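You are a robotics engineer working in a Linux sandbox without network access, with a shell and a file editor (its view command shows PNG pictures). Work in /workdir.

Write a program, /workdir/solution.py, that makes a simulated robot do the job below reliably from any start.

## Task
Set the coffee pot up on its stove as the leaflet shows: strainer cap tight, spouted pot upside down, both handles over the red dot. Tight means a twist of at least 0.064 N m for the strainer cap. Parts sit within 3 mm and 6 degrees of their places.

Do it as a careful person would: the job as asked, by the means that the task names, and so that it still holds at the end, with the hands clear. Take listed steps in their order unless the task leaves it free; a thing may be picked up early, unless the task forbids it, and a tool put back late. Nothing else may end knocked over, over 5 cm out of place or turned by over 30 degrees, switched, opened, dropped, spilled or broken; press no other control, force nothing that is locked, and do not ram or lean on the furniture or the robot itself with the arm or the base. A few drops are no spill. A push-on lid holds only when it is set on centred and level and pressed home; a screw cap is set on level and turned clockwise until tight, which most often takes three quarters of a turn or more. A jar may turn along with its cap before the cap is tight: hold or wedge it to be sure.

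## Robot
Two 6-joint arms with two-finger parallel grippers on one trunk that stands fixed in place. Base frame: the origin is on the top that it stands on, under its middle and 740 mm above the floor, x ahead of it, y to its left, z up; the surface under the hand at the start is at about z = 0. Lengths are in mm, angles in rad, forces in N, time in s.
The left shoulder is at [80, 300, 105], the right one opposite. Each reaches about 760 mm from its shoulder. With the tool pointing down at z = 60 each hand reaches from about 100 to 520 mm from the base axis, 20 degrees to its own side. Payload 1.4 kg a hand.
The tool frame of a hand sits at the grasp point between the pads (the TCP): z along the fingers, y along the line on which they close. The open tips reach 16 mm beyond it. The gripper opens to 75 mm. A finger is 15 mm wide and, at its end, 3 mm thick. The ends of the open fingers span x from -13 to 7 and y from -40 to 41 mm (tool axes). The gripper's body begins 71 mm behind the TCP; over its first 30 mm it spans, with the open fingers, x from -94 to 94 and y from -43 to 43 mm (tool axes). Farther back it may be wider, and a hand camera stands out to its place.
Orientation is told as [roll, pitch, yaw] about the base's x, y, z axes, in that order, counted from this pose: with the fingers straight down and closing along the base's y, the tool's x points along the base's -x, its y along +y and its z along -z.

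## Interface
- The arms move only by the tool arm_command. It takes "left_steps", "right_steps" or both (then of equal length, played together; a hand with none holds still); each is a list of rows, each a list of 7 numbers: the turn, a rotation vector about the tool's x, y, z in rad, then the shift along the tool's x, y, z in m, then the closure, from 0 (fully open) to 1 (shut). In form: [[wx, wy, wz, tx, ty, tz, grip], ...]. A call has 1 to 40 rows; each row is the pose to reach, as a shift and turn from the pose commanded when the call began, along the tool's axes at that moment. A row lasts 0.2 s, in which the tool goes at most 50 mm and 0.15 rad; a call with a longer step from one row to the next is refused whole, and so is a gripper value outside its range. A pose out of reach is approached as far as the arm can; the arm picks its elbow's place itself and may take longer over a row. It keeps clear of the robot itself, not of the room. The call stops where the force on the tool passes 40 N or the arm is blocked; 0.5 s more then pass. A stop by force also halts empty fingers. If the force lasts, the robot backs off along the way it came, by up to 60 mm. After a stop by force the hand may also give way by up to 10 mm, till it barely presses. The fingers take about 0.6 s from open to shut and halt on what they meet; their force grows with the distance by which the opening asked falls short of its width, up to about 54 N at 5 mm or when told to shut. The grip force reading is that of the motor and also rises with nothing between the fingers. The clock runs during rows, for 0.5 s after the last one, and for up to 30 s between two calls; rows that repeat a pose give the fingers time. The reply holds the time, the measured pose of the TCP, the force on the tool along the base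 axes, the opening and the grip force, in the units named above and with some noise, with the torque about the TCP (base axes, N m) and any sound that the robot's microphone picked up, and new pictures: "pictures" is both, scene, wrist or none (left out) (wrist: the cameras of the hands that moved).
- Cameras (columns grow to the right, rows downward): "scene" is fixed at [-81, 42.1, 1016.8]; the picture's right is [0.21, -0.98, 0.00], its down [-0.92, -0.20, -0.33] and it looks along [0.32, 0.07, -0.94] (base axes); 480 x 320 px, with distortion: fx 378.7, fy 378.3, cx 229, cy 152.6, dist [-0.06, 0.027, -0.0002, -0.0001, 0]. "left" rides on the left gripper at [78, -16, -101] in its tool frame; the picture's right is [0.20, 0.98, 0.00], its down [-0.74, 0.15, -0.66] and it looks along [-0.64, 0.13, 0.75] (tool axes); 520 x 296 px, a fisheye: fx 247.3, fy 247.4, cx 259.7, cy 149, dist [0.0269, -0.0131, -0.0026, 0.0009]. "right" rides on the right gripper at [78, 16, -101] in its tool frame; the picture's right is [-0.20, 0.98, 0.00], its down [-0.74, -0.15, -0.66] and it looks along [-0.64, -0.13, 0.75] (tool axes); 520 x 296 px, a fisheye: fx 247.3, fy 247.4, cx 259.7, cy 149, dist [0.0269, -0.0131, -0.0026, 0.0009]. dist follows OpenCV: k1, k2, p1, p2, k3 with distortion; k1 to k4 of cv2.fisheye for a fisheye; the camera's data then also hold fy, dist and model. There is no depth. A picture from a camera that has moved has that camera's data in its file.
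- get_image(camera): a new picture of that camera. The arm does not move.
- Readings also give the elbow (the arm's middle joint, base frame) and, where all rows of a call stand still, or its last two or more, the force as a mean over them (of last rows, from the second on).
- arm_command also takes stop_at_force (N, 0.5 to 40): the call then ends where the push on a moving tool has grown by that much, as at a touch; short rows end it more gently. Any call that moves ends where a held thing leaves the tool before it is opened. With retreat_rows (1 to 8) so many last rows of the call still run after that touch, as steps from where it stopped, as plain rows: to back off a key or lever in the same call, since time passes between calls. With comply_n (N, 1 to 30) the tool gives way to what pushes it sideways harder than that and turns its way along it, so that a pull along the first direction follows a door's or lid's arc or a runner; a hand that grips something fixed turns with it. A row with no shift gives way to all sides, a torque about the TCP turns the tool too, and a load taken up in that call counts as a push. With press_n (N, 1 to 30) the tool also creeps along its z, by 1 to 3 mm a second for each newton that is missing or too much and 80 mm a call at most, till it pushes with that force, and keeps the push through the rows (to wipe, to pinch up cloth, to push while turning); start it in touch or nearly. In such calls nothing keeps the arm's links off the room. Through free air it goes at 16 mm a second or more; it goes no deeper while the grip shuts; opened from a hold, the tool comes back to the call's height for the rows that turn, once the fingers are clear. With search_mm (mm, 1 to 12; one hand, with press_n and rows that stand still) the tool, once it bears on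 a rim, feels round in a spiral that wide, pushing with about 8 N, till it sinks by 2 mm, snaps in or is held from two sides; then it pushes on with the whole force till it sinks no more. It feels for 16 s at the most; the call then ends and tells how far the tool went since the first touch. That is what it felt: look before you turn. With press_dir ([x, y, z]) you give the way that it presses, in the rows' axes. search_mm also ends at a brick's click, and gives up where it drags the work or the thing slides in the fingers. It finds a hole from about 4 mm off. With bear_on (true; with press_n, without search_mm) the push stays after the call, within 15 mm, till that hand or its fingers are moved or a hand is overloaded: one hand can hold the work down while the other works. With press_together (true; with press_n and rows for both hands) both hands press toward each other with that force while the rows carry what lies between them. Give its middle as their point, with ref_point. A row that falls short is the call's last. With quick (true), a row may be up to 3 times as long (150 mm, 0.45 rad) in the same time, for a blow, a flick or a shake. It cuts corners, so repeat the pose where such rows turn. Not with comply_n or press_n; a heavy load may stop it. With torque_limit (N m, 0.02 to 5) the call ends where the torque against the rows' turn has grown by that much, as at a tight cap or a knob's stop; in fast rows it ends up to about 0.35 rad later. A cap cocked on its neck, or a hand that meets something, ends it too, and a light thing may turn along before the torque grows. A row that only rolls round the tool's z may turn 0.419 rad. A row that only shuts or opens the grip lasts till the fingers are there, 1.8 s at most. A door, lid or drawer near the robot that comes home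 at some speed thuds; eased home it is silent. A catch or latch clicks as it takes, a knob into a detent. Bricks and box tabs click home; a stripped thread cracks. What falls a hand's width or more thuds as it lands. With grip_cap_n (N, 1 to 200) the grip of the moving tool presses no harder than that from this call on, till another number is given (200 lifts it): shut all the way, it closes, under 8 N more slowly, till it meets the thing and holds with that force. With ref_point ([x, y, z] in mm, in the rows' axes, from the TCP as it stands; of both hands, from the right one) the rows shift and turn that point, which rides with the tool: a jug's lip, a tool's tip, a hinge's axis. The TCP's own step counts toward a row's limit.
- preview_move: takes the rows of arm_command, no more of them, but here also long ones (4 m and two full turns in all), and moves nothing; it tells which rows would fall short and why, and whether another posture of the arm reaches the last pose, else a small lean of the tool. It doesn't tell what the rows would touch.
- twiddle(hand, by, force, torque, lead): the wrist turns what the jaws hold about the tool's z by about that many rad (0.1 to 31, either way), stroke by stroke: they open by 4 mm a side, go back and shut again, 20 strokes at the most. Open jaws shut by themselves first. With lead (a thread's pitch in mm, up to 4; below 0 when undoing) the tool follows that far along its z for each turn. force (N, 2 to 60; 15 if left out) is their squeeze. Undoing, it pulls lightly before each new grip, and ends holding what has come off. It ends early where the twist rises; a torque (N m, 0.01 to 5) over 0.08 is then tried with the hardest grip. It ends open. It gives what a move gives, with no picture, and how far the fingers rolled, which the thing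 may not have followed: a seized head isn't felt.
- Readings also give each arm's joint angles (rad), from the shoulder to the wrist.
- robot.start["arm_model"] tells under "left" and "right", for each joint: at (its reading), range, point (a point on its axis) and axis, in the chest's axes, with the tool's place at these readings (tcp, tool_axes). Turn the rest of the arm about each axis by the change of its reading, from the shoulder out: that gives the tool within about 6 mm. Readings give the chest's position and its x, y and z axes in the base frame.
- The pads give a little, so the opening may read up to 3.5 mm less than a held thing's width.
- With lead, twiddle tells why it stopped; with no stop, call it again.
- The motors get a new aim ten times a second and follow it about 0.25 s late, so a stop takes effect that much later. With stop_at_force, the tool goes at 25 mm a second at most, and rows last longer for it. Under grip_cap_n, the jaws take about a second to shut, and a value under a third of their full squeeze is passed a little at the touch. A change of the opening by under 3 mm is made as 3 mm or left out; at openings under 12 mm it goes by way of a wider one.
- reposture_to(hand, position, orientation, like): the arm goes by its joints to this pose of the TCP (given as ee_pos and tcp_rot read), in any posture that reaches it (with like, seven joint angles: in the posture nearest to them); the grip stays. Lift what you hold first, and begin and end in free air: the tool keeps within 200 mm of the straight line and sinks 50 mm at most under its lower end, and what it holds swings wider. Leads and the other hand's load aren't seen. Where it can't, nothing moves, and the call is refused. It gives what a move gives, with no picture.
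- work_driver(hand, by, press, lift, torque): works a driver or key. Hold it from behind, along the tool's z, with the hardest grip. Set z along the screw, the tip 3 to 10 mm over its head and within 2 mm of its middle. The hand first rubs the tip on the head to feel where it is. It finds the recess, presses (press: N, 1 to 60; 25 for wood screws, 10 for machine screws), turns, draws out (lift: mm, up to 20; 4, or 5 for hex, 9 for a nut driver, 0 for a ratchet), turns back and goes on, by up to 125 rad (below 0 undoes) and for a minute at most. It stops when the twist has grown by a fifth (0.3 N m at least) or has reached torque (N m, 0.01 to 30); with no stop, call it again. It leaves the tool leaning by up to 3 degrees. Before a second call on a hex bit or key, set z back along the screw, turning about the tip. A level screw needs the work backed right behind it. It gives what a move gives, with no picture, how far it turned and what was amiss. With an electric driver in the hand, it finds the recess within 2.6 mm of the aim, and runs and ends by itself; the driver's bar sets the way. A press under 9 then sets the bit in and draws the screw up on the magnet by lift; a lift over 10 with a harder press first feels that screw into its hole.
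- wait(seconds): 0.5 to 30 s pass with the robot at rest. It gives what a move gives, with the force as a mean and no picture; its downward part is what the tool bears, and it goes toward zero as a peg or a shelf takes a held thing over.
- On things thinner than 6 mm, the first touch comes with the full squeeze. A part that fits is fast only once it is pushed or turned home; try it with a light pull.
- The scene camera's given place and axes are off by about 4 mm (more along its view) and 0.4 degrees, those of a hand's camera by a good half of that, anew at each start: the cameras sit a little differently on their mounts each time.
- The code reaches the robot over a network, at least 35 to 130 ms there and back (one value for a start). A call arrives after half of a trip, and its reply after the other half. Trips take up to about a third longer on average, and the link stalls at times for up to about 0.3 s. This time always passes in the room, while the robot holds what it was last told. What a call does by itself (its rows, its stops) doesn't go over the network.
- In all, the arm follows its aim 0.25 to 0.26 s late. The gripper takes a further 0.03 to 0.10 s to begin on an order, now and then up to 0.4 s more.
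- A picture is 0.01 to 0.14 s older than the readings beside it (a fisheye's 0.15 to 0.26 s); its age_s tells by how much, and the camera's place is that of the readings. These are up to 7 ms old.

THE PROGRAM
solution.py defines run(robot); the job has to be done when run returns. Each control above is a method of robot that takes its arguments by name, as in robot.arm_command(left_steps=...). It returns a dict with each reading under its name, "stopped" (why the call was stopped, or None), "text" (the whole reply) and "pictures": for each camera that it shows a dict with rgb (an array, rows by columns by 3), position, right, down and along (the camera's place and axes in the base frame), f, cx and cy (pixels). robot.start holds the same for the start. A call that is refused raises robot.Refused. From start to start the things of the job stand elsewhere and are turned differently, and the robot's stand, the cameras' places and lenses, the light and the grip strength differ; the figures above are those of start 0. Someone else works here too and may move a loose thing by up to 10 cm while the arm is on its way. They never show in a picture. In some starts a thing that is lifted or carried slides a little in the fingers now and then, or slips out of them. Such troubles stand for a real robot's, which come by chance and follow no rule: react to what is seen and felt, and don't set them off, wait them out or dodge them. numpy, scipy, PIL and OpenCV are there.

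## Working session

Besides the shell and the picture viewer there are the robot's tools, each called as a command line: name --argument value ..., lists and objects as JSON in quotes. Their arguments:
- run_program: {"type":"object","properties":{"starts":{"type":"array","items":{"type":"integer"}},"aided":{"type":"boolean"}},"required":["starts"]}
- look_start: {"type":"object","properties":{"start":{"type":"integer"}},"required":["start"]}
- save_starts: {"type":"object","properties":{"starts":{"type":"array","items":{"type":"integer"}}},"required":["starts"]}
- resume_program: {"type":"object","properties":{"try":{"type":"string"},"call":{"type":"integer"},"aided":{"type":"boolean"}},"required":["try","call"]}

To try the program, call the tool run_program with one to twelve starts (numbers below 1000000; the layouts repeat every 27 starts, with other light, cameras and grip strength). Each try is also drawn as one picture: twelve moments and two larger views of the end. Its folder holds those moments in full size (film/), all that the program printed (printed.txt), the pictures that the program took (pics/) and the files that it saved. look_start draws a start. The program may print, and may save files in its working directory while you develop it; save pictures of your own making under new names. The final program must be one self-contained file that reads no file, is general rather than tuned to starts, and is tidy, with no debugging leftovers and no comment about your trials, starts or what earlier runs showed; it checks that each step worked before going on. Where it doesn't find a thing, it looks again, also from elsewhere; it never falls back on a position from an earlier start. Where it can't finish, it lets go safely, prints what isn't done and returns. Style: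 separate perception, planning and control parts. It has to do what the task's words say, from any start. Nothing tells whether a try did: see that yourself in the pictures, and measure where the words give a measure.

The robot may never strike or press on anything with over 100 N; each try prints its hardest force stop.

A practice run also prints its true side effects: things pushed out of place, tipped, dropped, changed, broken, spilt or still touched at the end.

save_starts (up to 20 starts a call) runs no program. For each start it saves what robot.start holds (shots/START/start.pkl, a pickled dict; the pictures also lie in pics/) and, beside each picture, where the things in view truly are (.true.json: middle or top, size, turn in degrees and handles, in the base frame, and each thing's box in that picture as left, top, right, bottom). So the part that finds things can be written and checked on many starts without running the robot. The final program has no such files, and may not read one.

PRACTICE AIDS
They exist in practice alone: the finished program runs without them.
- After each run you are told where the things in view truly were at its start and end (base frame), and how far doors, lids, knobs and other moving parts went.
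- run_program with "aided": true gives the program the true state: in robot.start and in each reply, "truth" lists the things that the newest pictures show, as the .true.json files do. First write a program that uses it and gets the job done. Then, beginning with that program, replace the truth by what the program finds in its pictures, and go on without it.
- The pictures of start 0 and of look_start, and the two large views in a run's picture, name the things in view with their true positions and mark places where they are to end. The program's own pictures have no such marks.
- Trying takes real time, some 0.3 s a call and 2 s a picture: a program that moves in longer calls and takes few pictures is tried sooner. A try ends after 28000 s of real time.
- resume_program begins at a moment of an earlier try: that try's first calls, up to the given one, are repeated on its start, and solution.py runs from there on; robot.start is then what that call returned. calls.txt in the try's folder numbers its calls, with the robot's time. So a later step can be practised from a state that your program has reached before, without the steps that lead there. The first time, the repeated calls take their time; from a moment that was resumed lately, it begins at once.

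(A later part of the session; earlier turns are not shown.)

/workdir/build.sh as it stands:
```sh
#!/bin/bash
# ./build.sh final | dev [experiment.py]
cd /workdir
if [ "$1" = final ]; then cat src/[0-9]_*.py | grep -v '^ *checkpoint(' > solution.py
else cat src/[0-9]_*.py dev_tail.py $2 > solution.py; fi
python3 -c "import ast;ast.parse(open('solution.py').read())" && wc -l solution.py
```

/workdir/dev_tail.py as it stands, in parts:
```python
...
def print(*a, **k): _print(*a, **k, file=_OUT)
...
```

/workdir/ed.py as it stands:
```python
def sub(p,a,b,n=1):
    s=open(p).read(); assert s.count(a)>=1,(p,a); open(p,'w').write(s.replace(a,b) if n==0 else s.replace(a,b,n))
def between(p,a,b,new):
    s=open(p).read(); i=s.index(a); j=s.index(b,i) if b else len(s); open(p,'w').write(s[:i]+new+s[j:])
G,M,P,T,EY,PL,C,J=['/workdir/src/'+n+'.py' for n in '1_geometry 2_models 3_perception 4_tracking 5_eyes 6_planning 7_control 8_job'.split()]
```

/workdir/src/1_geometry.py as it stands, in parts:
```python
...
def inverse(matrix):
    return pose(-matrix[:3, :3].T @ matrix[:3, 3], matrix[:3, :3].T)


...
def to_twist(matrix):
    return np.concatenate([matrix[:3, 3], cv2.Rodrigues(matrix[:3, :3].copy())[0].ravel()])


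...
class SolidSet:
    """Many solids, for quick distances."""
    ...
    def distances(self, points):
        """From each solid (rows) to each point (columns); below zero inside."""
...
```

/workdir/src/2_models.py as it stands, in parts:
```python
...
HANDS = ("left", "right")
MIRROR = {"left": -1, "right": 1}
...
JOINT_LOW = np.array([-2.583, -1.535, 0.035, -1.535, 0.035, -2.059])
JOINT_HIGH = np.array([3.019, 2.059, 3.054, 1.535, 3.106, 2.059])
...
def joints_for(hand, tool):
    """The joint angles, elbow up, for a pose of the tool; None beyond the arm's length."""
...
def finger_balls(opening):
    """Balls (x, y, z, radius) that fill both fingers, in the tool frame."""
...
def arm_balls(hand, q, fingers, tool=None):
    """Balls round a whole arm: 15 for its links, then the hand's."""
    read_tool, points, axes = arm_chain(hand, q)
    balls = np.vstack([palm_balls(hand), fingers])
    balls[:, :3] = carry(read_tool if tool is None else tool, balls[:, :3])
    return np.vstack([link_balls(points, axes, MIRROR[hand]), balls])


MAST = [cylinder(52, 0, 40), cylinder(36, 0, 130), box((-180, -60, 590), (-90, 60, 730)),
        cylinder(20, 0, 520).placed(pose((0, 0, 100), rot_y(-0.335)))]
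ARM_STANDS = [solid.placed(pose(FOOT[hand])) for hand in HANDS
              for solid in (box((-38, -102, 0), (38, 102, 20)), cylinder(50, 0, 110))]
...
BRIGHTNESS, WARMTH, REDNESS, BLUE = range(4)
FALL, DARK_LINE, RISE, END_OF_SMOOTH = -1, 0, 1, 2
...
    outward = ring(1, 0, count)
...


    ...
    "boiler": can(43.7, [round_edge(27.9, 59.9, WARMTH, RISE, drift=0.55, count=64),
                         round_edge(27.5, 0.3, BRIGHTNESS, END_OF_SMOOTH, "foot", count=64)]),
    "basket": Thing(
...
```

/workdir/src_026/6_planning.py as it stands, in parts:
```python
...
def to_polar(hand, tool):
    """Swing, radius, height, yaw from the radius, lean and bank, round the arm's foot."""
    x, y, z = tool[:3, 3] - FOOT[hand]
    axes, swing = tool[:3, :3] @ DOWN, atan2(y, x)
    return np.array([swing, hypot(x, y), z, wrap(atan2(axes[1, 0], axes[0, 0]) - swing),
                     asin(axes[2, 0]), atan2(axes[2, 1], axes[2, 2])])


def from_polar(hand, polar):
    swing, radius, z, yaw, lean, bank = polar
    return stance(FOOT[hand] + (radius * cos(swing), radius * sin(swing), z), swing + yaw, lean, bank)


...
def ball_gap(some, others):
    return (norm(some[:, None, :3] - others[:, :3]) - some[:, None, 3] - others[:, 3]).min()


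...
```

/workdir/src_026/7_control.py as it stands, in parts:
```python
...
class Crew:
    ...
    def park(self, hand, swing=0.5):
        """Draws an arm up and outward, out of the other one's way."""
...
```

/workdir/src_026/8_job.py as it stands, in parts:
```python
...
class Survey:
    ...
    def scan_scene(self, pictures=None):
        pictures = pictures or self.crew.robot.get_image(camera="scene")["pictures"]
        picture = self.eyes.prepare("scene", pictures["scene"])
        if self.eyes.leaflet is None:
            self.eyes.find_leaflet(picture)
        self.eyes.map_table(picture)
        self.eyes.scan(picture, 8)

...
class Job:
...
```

```bash
cd /workdir && python3 - <<'E'
from ed import *
sub(M,"round_edge(27.5, 0.3, BRIGHTNESS, END_OF_SMOOTH","round_edge(28.0, 0, BRIGHTNESS, END_OF_SMOOTH")
E
cat > e7.py <<'E'
def experiment(robot):
    job = Job(robot); crew = job.crew; rnd = np.random.default_rng(1); out = []
    job.survey.scan_scene(robot.start['pictures'])
    for h in HANDS: crew.park(h, 1.2)
    solids = SolidSet(MAST + ARM_STANDS)
    for h in HANDS:
        arm = crew.arms[h]; m = MIRROR[h]; shown = 0
        start = to_polar(h, arm.commanded)
        while sum(o[0] == h for o in out) < 450:
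            kind = rnd.integers(3)
            polar = np.array([m * rnd.uniform(0.9, 2.2), rnd.uniform(130, 520), rnd.uniform(15, 260), rnd.uniform(-2, 2), rnd.uniform(-.6, .9), 0]) if kind else \
                np.array([m * rnd.uniform(-1.2, 1.6), rnd.uniform(50, 200), rnd.uniform(15, 200), rnd.uniform(-2, 2), rnd.uniform(-.8, .9), 0])
            tool = from_polar(h, polar); q = joints_for(h, tool)
            if q is None or (q < JOINT_LOW + .05).any() or (q > JOINT_HIGH - .05).any(): continue
            b = arm_balls(h, q, finger_balls(75), tool)
            gap = min((solids.distances(b[2:, :3]) - b[2:, 3]).min(), ball_gap(b[:7], b[13:]))
            if not -15 < gap < 70: continue
            mid = np.array([m * 0.3, 330, 200, 0, 0.3, 0])
            polars = list(np.linspace(start, mid, 5)[1:]) + list(np.linspace(mid, np.r_[mid[0] + (polar[0] - mid[0]) * .4, max(polar[1], 250), 150, polar[3:]], 5)[1:])
            polars += list(np.linspace(polars[-1], polar, 9)[1:])
            tools = [from_polar(h, p) for p in polars]
            tw = [to_twist(inverse(arm.commanded) @ t) for t in tools]
            rows = [[*map(float, t[3:]), *map(float, t[:3] / 1000), 0.0] for t in tw]
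            try: r = robot.r.preview_move(**{h + '_steps': rows})
            except robot.Refused as x: print('refused', x); out.append((h, None, str(x))); continue
            out.append((h, np.array(tools), r['text']))
            if shown < 6: shown += 1; print(gap, list(r), r['text'][:700])
    _pk.dump(out, open('probe.pkl', 'wb'))
E
./build.sh dev e7.py
```

```text
2310 solution.py
```

run_program --starts '[4]' --aided true

```text
start 4: the program ran to its end; ended at 64 s after 904 calls; force stops 0; side effects: none; picture: runs/027_start4/film.png
truly, at the start (base frame, mm): spirit stove middle [101.0, -118.0, 34.0], turned 176.0 degrees; brass burner middle [319.0, -102.0, 12.0], turned -10.0 degrees; water boiler middle [272.0, 188.0, 30.0], turned -138.0 degrees; coffee basket middle [501.0, 218.0, 34.0], turned 147.0 degrees; spouted pot middle [340.0, -229.0, 30.0], turned 65.0 degrees; strainer cap middle [305.0, 307.0, 6.0], turned -69.0 degrees; leaflet middle [531.0, -104.0, 133.0], turned -89.0 degrees
truly, at the end (base frame, mm): spirit stove middle [101.0, -118.0, 34.0], turned 176.0 degrees; brass burner middle [319.0, -102.0, 12.0], turned -10.0 degrees; water boiler middle [272.0, 188.0, 30.0], turned -138.0 degrees; coffee basket middle [501.0, 218.0, 34.0], turned 147.0 degrees; spouted pot middle [340.0, -229.0, 30.0], turned 65.0 degrees; strainer cap middle [305.0, 307.0, 6.0], turned -69.0 degrees
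END [] 0 troubles
```

```bash
cd /workdir && ./build.sh dev && wc -l src/*.py && ls
```

```text
2282 solution.py
   176 src/1_geometry.py
   225 src/2_models.py
   145 src/3_perception.py
   301 src/4_tracking.py
   211 src/5_eyes.py
   411 src/6_planning.py
   236 src/7_control.py
   481 src/8_job.py
  2186 total
ba.py
ba0.py
ba5.pkl
build.sh
cstat.py
dev_tail.py
dry.sh
dv.py
e1.py
e2.py
e3.py
e4.py
e5.py
e6.py
e7.py
ed.py
fing.py
fitkin.py
kin.py
lg.py
lib.py
pics
pl.sh
plot.py
runs
shots
sm.py
solution.py
src
src_021
src_026
start0
survey_head.py
t_a.py
t_arm.py
t_b.py
t_det.py
t_dry.py
t_err.py
t_foot.py
t_foot2.py
t_foot3.py
t_k.py
t_lag.py
t_mast.py
t_mount.py
t_plan.py
t_scr.py
t_slip.py
t_trk.py
t_v.py
t_wick.py
v
vis.py
zoom.py
```

```bash
cd /workdir && cat src/1_geometry.py src/2_models.py
```

```text
"""Sets a flip coffee pot up on its spirit stove.

The order is the leaflet's: burner into the ring, boiler onto the posts, basket into the
boiler, strainer cap screwed tight, spouted pot upside down on top, handles over the dot.

Parts of the file: geometry, models, perception, planning, control, the job.
Lengths are in mm, angles in rad, forces in N. Poses are 4 x 4 matrices.
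"""
import itertools
from collections import namedtuple
from functools import partial
from math import acos, asin, atan2, cos, hypot, pi, radians, sin

import cv2
import numpy as np
from scipy.ndimage import gaussian_filter1d, maximum_filter1d
from scipy.spatial.transform import Rotation


class Trouble(Exception):
    """A step could not be done."""


class Missing(Trouble):
    """A thing is not seen where it should be."""

    def __init__(self, name):
        super().__init__(f"the {name} is not where it was")
        self.name = name


# ======================================================================================
# Geometry
# ======================================================================================

def rot_x(a):
    return np.array([[1, 0, 0], [0, cos(a), -sin(a)], [0, sin(a), cos(a)]])


def rot_y(a):
    return np.array([[cos(a), 0, sin(a)], [0, 1, 0], [-sin(a), 0, cos(a)]])


def rot_z(a):
    return np.array([[cos(a), -sin(a), 0], [sin(a), cos(a), 0], [0, 0, 1]])


def pose(position=(0, 0, 0), rotation=None):
    matrix = np.eye(4)
    matrix[:3, 3] = position
    if rotation is not None:
        matrix[:3, :3] = rotation
    return matrix


def upright(x=0.0, y=0.0, z=0.0, yaw=0.0):
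    return pose((x, y, z), rot_z(yaw))


def raised(matrix, height):
    return pose((0, 0, height)) @ matrix


def inverse(matrix):
    return pose(-matrix[:3, :3].T @ matrix[:3, 3], matrix[:3, :3].T)


def carry(matrix, points):
    return np.asarray(points, float) @ matrix[:3, :3].T + matrix[:3, 3]


def from_twist(twist):
    """The pose of a shift and a rotation vector."""
    return pose(twist[:3], cv2.Rodrigues(np.array(twist[3:], float))[0])


def to_twist(matrix):
    return np.concatenate([matrix[:3, 3], cv2.Rodrigues(matrix[:3, :3].copy())[0].ravel()])


def adjoint(matrix):
    """Takes small twists from a frame to the frame that it is given in."""
    result = np.kron(np.eye(2), matrix[:3, :3])
    result[:3, 3:] = np.cross(matrix[:3, 3], matrix[:3, :3].T).T
    return result


def yaw_of(matrix):
    return atan2(matrix[1, 0] - matrix[0, 1], matrix[0, 0] + matrix[1, 1])


def tilt_of(matrix):
    return acos(min(1.0, matrix[2, 2]))


def wrap(angle):
    return (angle + pi) % (2 * pi) - pi


def norm(vectors):
    return np.linalg.norm(vectors, axis=-1)


def unit(vectors):
    return vectors / (norm(vectors)[..., None] + 1e-12)


def ring(radius, z, count, x=0.0):
    angles = np.arange(count) * 2 * pi / count
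    return np.column_stack([x + radius * np.cos(angles), radius * np.sin(angles), np.full(count, z)])


def lattice(xs, ys, zs):
    return np.array(list(itertools.product(xs, ys, zs)), float)


class Solid:
    """A box, or an upright cylinder, with its middle and half sizes."""

    def __init__(self, frame, half, is_round):
        self.frame, self.half, self.is_round = frame, np.array(half, float), is_round

    def placed(self, frame):
        return Solid(frame @ self.frame, self.half, self.is_round)

    def local(self, points):
        return (points - self.frame[:3, 3]) @ self.frame[:3, :3]

    def hides(self, points, eye, grow):
        """Which points the solid, grown on all sides, hides from the eye."""
        start = self.local(points)
        way = self.local(eye) - start + 1e-9
        half = self.half + grow
        low, high = (-half - start) / way, (half - start) / way
        enter, leave = np.minimum(low, high).max(-1), np.maximum(low, high).min(-1)
        if self.is_round:
            a = (way[:, :2] ** 2).sum(1)
            b = (way[:, :2] * start[:, :2]).sum(1)
            root = np.sqrt(np.maximum(b * b - a * ((start[:, :2] ** 2).sum(1) - half[0] ** 2), 0))
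            enter, leave = np.maximum(enter, (-b - root) / a), np.minimum(leave, (-b + root) / a)
        return (enter < leave) & (leave > 0) & (enter < 1)

    def outline(self):
        """Points along the edges."""
        x, y, z = self.half
        if self.is_round:
            return carry(self.frame, np.vstack([ring(x, h, 12) for h in (-z, 0, z)]))
        return carry(self.frame, lattice((-x, 0, x), (-y, y), (-z, z)))


class SolidSet:
    """Many solids, for quick distances."""

    def __init__(self, solids):
        self.frames = np.array([solid.frame for solid in solids])
        self.halves = np.array([solid.half for solid in solids])
        self.is_round = np.array([solid.is_round for solid in solids])

    def distances(self, points):
        """From each solid (rows) to each point (columns); below zero inside."""
        local = np.abs((points - self.frames[:, None, :3, 3]) @ self.frames[:, :3, :3])
        local[self.is_round, :, 0] = norm(local[self.is_round, :, :2])
        local[self.is_round, :, 1] = 0
        beyond = local - self.halves[:, None]
        return norm(np.maximum(beyond, 0)) + np.minimum(beyond.max(-1), 0)


def cylinder(radius, bottom, top):
    return Solid(pose((0, 0, (bottom + top) / 2)), (radius, radius, (top - bottom) / 2), True)


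def box(low, high):
    low, high = np.array(low, float), np.array(high, float)
    return Solid(pose((low + high) / 2), (high - low) / 2, False)


# ======================================================================================
# Models: the robot
# ======================================================================================

HANDS = ("left", "right")
MIRROR = {"left": -1, "right": 1}
FOOT = {"left": np.array([60.0, 300.0, 0.0]), "right": np.array([60.0, -300.0, 0.0])}
SHOULDER_OUT, SHOULDER_UP, UPPER_ARM, WRIST_DROP = 20.0, 105.0, 264.0, 74.0
FOREARM, ELBOW_CRANK = hypot(245, 60), atan2(60, 245)
WRIST_IN_TOOL = np.array([-44.0, 0.0, -166.3])
MOVING_JOINTS = [0, 1, 3, 4, 5, 6]
JOINT_LOW = np.array([-2.583, -1.535, 0.035, -1.535, 0.035, -2.059])
JOINT_HIGH = np.array([3.019, 2.059, 3.054, 1.535, 3.106, 2.059])
DOWN = np.diag([-1.0, 1.0, -1.0])
FULL_OPENING = 75.0
CAMERA_IN_TOOL = {
    hand: pose((78.2, 16.1 * m, -99.8), rot_z(m * 0.2049) @ rot_y(-0.7163) @ rot_z(pi / 2))
    for hand, m in MIRROR.items()}

# A finger from its end back: z, the x of its two edges, and its thickness (tool axes).
FINGER_PROFILE = np.array([[15.5, -4, 6.5, 3], [0, -19, 8, 6], [-20, -38, 9, 10],
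                           [-40, -62, 10, 19], [-58, -98, 10, 27], [-80, -98, 10, 27]])


def arm_chain(hand, q):
    """The tool's pose, and a point on each joint's axis with the axes."""
    m = MIRROR[hand]
    swing = rot_z(m * q[0])
    out, side, up = swing.T
    shoulder = FOOT[hand] + SHOULDER_OUT * out + SHOULDER_UP * up
    elbow = shoulder + UPPER_ARM * (sin(q[1]) * out + cos(q[1]) * up)
    slope = q[1] + q[2] - ELBOW_CRANK
    knuckle = elbow + FOREARM * (sin(slope) * out + cos(slope) * up)
    pitched = swing @ rot_y(q[1] + q[2] + q[3] - pi)
    wrist = knuckle - WRIST_DROP * pitched[:, 2]
    turned = pitched @ rot_x(-m * (q[4] - pi / 2)) @ rot_z(-m * q[5])
    tool = pose(wrist - turned @ DOWN @ WRIST_IN_TOOL, turned @ DOWN)
    points = np.array([FOOT[hand], shoulder, elbow, knuckle, wrist, wrist])
    axes = np.array([m * up, side, side, side, -m * pitched[:, 0], -m * turned[:, 2]])
    return tool, points, axes


def tool_pose(hand, q):
    return arm_chain(hand, q)[0]


def jacobian(hand, q):
    tool, points, axes = arm_chain(hand, q)
    return np.vstack([np.cross(axes, tool[:3, 3] - points).T, axes.T])


def joints_for(hand, tool):
    """The joint angles, elbow up, for a pose of the tool; None beyond the arm's length."""
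    m = MIRROR[hand]
    x, y, z = carry(tool, WRIST_IN_TOOL) - FOOT[hand]
    swing = atan2(y, x)
    rest = rot_z(-swing) @ tool[:3, :3] @ DOWN
    pitch = atan2(rest[0, 2], rest[2, 2])
    out = hypot(x, y) - SHOULDER_OUT + WRIST_DROP * sin(pitch)
    up = z - SHOULDER_UP + WRIST_DROP * cos(pitch)
    cosine = (out ** 2 + up ** 2 - UPPER_ARM ** 2 - FOREARM ** 2) / (2 * UPPER_ARM * FOREARM)
    if abs(cosine) > 0.985:
        return None
    bend = acos(cosine)
    lift = atan2(out, up) - atan2(FOREARM * sin(bend), UPPER_ARM + FOREARM * cosine)
    elbow = bend + ELBOW_CRANK
    return np.array([m * swing, lift, elbow, pitch + pi - lift - elbow,
                     pi / 2 + m * asin(rest[1, 2]), -m * atan2(rest[1, 0], rest[1, 1])])


def finger_balls(opening):
    """Balls (x, y, z, radius) that fill both fingers, in the tool frame."""
    balls = []
    for z in (14, 10, 5, 0, -6, -12, -20, -29, -40, -55, -70):
        back, front, thick = (np.interp(-z, -FINGER_PROFILE[:, 0], FINGER_PROFILE[:, k])
                              for k in (1, 2, 3))
        radius = thick / 2
        for x in np.linspace(back + radius, front - radius, 3 if z > -10 else 5):
            balls += [(x, side * (opening / 2 + radius), z, radius) for side in (-1, 1)]
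    return np.array(balls)


def palm_balls(hand):
    """Balls round the gripper's body and its camera, in the tool frame."""
    y = CAMERA_IN_TOOL[hand][1, 3]
    return np.array([(x, side, -96, 27) for x in (-12, -45, -78) for side in (-30, 0, 30)]
                    + [(-44, 0, -135, 36), (15, y / 2, -122, 14), (45, y, -122, 14), (84, y, -109, 24)])


def link_balls(points, axes, m):
    """Balls along the upper arm (the first six), the forearm and the wrist."""
    _, shoulder, elbow, knuckle, wrist, _ = points
    crank = elbow + 0.18 * (knuckle - elbow) + 40 * np.cross(unit(knuckle - elbow), axes[1])
    centres = np.vstack([np.linspace(shoulder, elbow, 6), elbow, np.linspace(crank, knuckle, 6),
                         wrist, wrist - m * 55 * axes[4]])
    return np.column_stack([centres, [44] * 6 + [54, 46, 38, 36, 36, 38, 46, 38, 40]])


def arm_balls(hand, q, fingers, tool=None):
    """Balls round a whole arm: 15 for its links, then the hand's."""
    read_tool, points, axes = arm_chain(hand, q)
    balls = np.vstack([palm_balls(hand), fingers])
    balls[:, :3] = carry(read_tool if tool is None else tool, balls[:, :3])
    return np.vstack([link_balls(points, axes, MIRROR[hand]), balls])


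MAST = [cylinder(52, 0, 40), cylinder(36, 0, 130), box((-180, -60, 590), (-90, 60, 730)),
        cylinder(20, 0, 520).placed(pose((0, 0, 100), rot_y(-0.335)))]
ARM_STANDS = [solid.placed(pose(FOOT[hand])) for hand in HANDS
              for solid in (box((-38, -102, 0), (38, 102, 20)), cylinder(50, 0, 110))]


# ======================================================================================
# Models: the things
# ======================================================================================
# A thing's frame lies on its axis at its foot; x points to the handle or to the red dot.

BRIGHTNESS, WARMTH, REDNESS, BLUE = range(4)
FALL, DARK_LINE, RISE, END_OF_SMOOTH = -1, 0, 1, 2

# An outline to fit: points with their outward directions and tangents, the picture channel
# it shows in, what that channel does on the way out, from which side it can be used, and how
# far it seems shifted toward the eye, as the edge of a rounded, mirroring rim does.
Edge = namedtuple("Edge", "points outward tangent channel look side drift")

# solids: its shape. edges: for the exact fit. patches: (material, points) for the search.
Thing = namedtuple("Thing", "height has_yaw solids edges patches")


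def round_edge(radius, z, channel, look, side="all", drift=0.0, x=0.0, count=48):
    outward = ring(1, 0, count)
    return Edge(ring(radius, z, count, x), outward, np.cross((0, 0, 1), outward), channel, look, side, drift)


def straight_edge(start, end, outward, channel, look, side="all", count=20):
    points = np.linspace(start, end, count + 2)[1:-1]
    return Edge(points, np.tile(outward, (count, 1)), np.tile(unit(points[1] - points[0]), (count, 1)),
                channel, look, side, 0.0)


def board_edges(z, side):
    corners = [(-54.6, -52.1, z), (98.4, -52.1, z), (98.4, 52.1, z), (-54.6, 52.1, z)]
    outward = [(0, -1, 0), (1, 0, 0), (0, 1, 0), (-1, 0, 0)]
    return [straight_edge(corners[k], corners[(k + 1) % 4], outward[k], BRIGHTNESS, RISE, side)
            for k in range(4)]


def can(handle_z, rims, extra=()):
    """The boiler and the pot: a metal can with a black handle."""
    handle = [straight_edge((47, 0, handle_z), (86, 0, handle_z), (0, 7.0 * side, 0),
                            BRIGHTNESS, RISE, "rod", 12) for side in (-1, 1)]
    return Thing(
        60, True,
        [cylinder(28, 0, 60), cylinder(7, 28, 88).placed(pose((0, 0, handle_z), rot_y(pi / 2))), *extra],
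        rims + handle,
        [("metal", np.vstack([ring(21, 60, 10), ring(9, 60, 4)])),
         ("wood", ring(39, 60, 14)[1:]),
         ("black", lattice((52, 62, 72, 82), [0], [handle_z])),
         ("wood", np.vstack([lattice((60, 80), (-17, 17), [handle_z]), (100, 0, handle_z)]))])


THINGS = {
    "stove": Thing(
        67, True,
        [box((-55, -52, 0), (98, 52, 14))]
        + [box((27, -2, 14), (39, 2, 67)).placed(upright(yaw=pi / 4 + k * pi / 2)) for k in range(4)],
        board_edges(14, "far") + board_edges(2.0, "near")
        + [round_edge(27.2, 21.3, BRIGHTNESS, FALL, "far"), round_edge(23.95, 21.4, BRIGHTNESS, RISE, "near"),
           round_edge(7.05, 15.2, REDNESS, FALL, x=80.7, count=20)],
        [("brown", np.vstack([lattice((-46, 0, 44, 66, 90), (-43, 43), [14]),
                              lattice((-46, 44, 60), (-12, 12), [14])])),
         ("red", ring(2, 14, 3, 80.7)),
         ("wood", np.vstack([lattice((-40, 0, 40, 80), (-68, 68), [7]),
                             lattice((-71, 114), (-30, 30), [7])]))]),
    "burner": Thing(
        24, False, [cylinder(22, 0, 17), cylinder(17, 0, 24)],
        [round_edge(10.95, 24.7, WARMTH, RISE, drift=1.5, count=32), round_edge(21.75, 0.4, WARMTH, FALL, "foot")],
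        [("metal", ring(4, 24, 4)), ("brass", ring(18, 21, 10)), ("wood", ring(38, 14, 10))]),
    "boiler": can(43.7, [round_edge(27.9, 59.9, WARMTH, RISE, drift=0.55, count=64),
                         round_edge(28.0, 0, BRIGHTNESS, END_OF_SMOOTH, "foot", count=64)]),
    "basket": Thing(
        68, False, [cylinder(26, 0, 50), cylinder(28, 49, 53), cylinder(23.5, 50, 68)],
        [round_edge(21.05, 68.7, BRIGHTNESS, RISE, drift=1.3), round_edge(28.1, 52.6, WARMTH, RISE, "near"),
         round_edge(24.45, 58.5, BRIGHTNESS, DARK_LINE, "near"), round_edge(25.05, 0.5, WARMTH, FALL, "foot")],
        [("brown", np.vstack([ring(14, 66, 8), ring(5, 66, 3)])), ("thin metal", ring(24.5, 64, 12)),
         ("wood", ring(43, 58, 12))]),
    "cap": Thing(
        13, False, [cylinder(25.4, 0, 12.5)],
        [round_edge(25.1, 13.2, WARMTH, RISE, drift=4.0, count=64), round_edge(25.4, 0, WARMTH, FALL, "foot"),
         round_edge(3.8, 13.7, BRIGHTNESS, DARK_LINE, "close", drift=1.9, count=12),
         round_edge(11.9, 13.7, BRIGHTNESS, DARK_LINE, "close", drift=1.9, count=32)],
        [("bright metal", ring(21, 13, 10)), ("metal", ring(10, 13, 6)), ("wood", ring(33, 12, 12))]),
    "pot": can(15.4, [round_edge(28.0, 59.7, WARMTH, RISE, drift=3.3, count=64),
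                    round_edge(27.7, -1.5, WARMTH, FALL, "foot")],
               [box((-59, -5, 14), (-28, 5, 56))]),
}

# The leaflet leans back from its foot at y = -96; the wall is behind it.
LEAFLET_FACE = pose((0, -96, 0), rot_x(radians(60)))
LEAFLET_SOLIDS = [box((-212, 0, -12), (212, 308, 0)).placed(LEAFLET_FACE),
                  box((-212, -20, 0), (212, 98, 130)), box((-212, 50, 0), (212, 98, 265))]
WALL, WALL_BEHIND_LEAFLET = box((-450, 0, 0), (450, 300, 900)), 115
LEAFLET_PATCHES = [
    ("bright metal", carry(LEAFLET_FACE, np.vstack([lattice(range(-190, 200, 38), [12], [0]),
                                                    lattice((-196, 196), (30, 130, 170, 280), [0]),
                                                    lattice((-100, 2, 100), (50, 110, 200), [0])]))),
    ("brown", carry(LEAFLET_FACE, [(-140, 190, 0), (-160, 194, 0), (65, 45, 0), (180, 52, 0),
                                   (125, 50, 0), (175, 90, 0), (125, 92, 0)])),
    ("wood", np.vstack([lattice(range(-200, 201, 50), [-112], [0]), lattice((-232, 232), [-90], [0])]))]

# How a part goes on: what carries it, its seat above that thing's foot, its play there, and the
# heights above the seat at which it first meets that thing and from which it finds its own way.
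# How it is held: its width, the height of the finger ends above its foot, how far behind them its
# axis passes, and the best lean of the hand.
Part = namedtuple("Part", "base seat play entry guided width tip_height depth lean")
PARTS = {
    "burner": Part("stove", 16, 1.2, 51, 4.0, 44, 12.5, 2, 0.38),
    "boiler": Part("stove", 56, 1.2, 11, 2.5, 56, 32, 10, 0.1),
    "basket": Part("boiler", 10, 0.5, 50, 3.0, 48, 57, 5, 0.1),
    "cap": Part("basket", 64.2, 0.3, 4, 2.0, 51, 3.5, 5, 0.0),
    "pot": Part("basket", 53, 0.8, 18, 3.0, 56, 30, 10, 0.1),
}
THREAD_PITCH, THREAD_LENGTH = 3.0, 6.0
```

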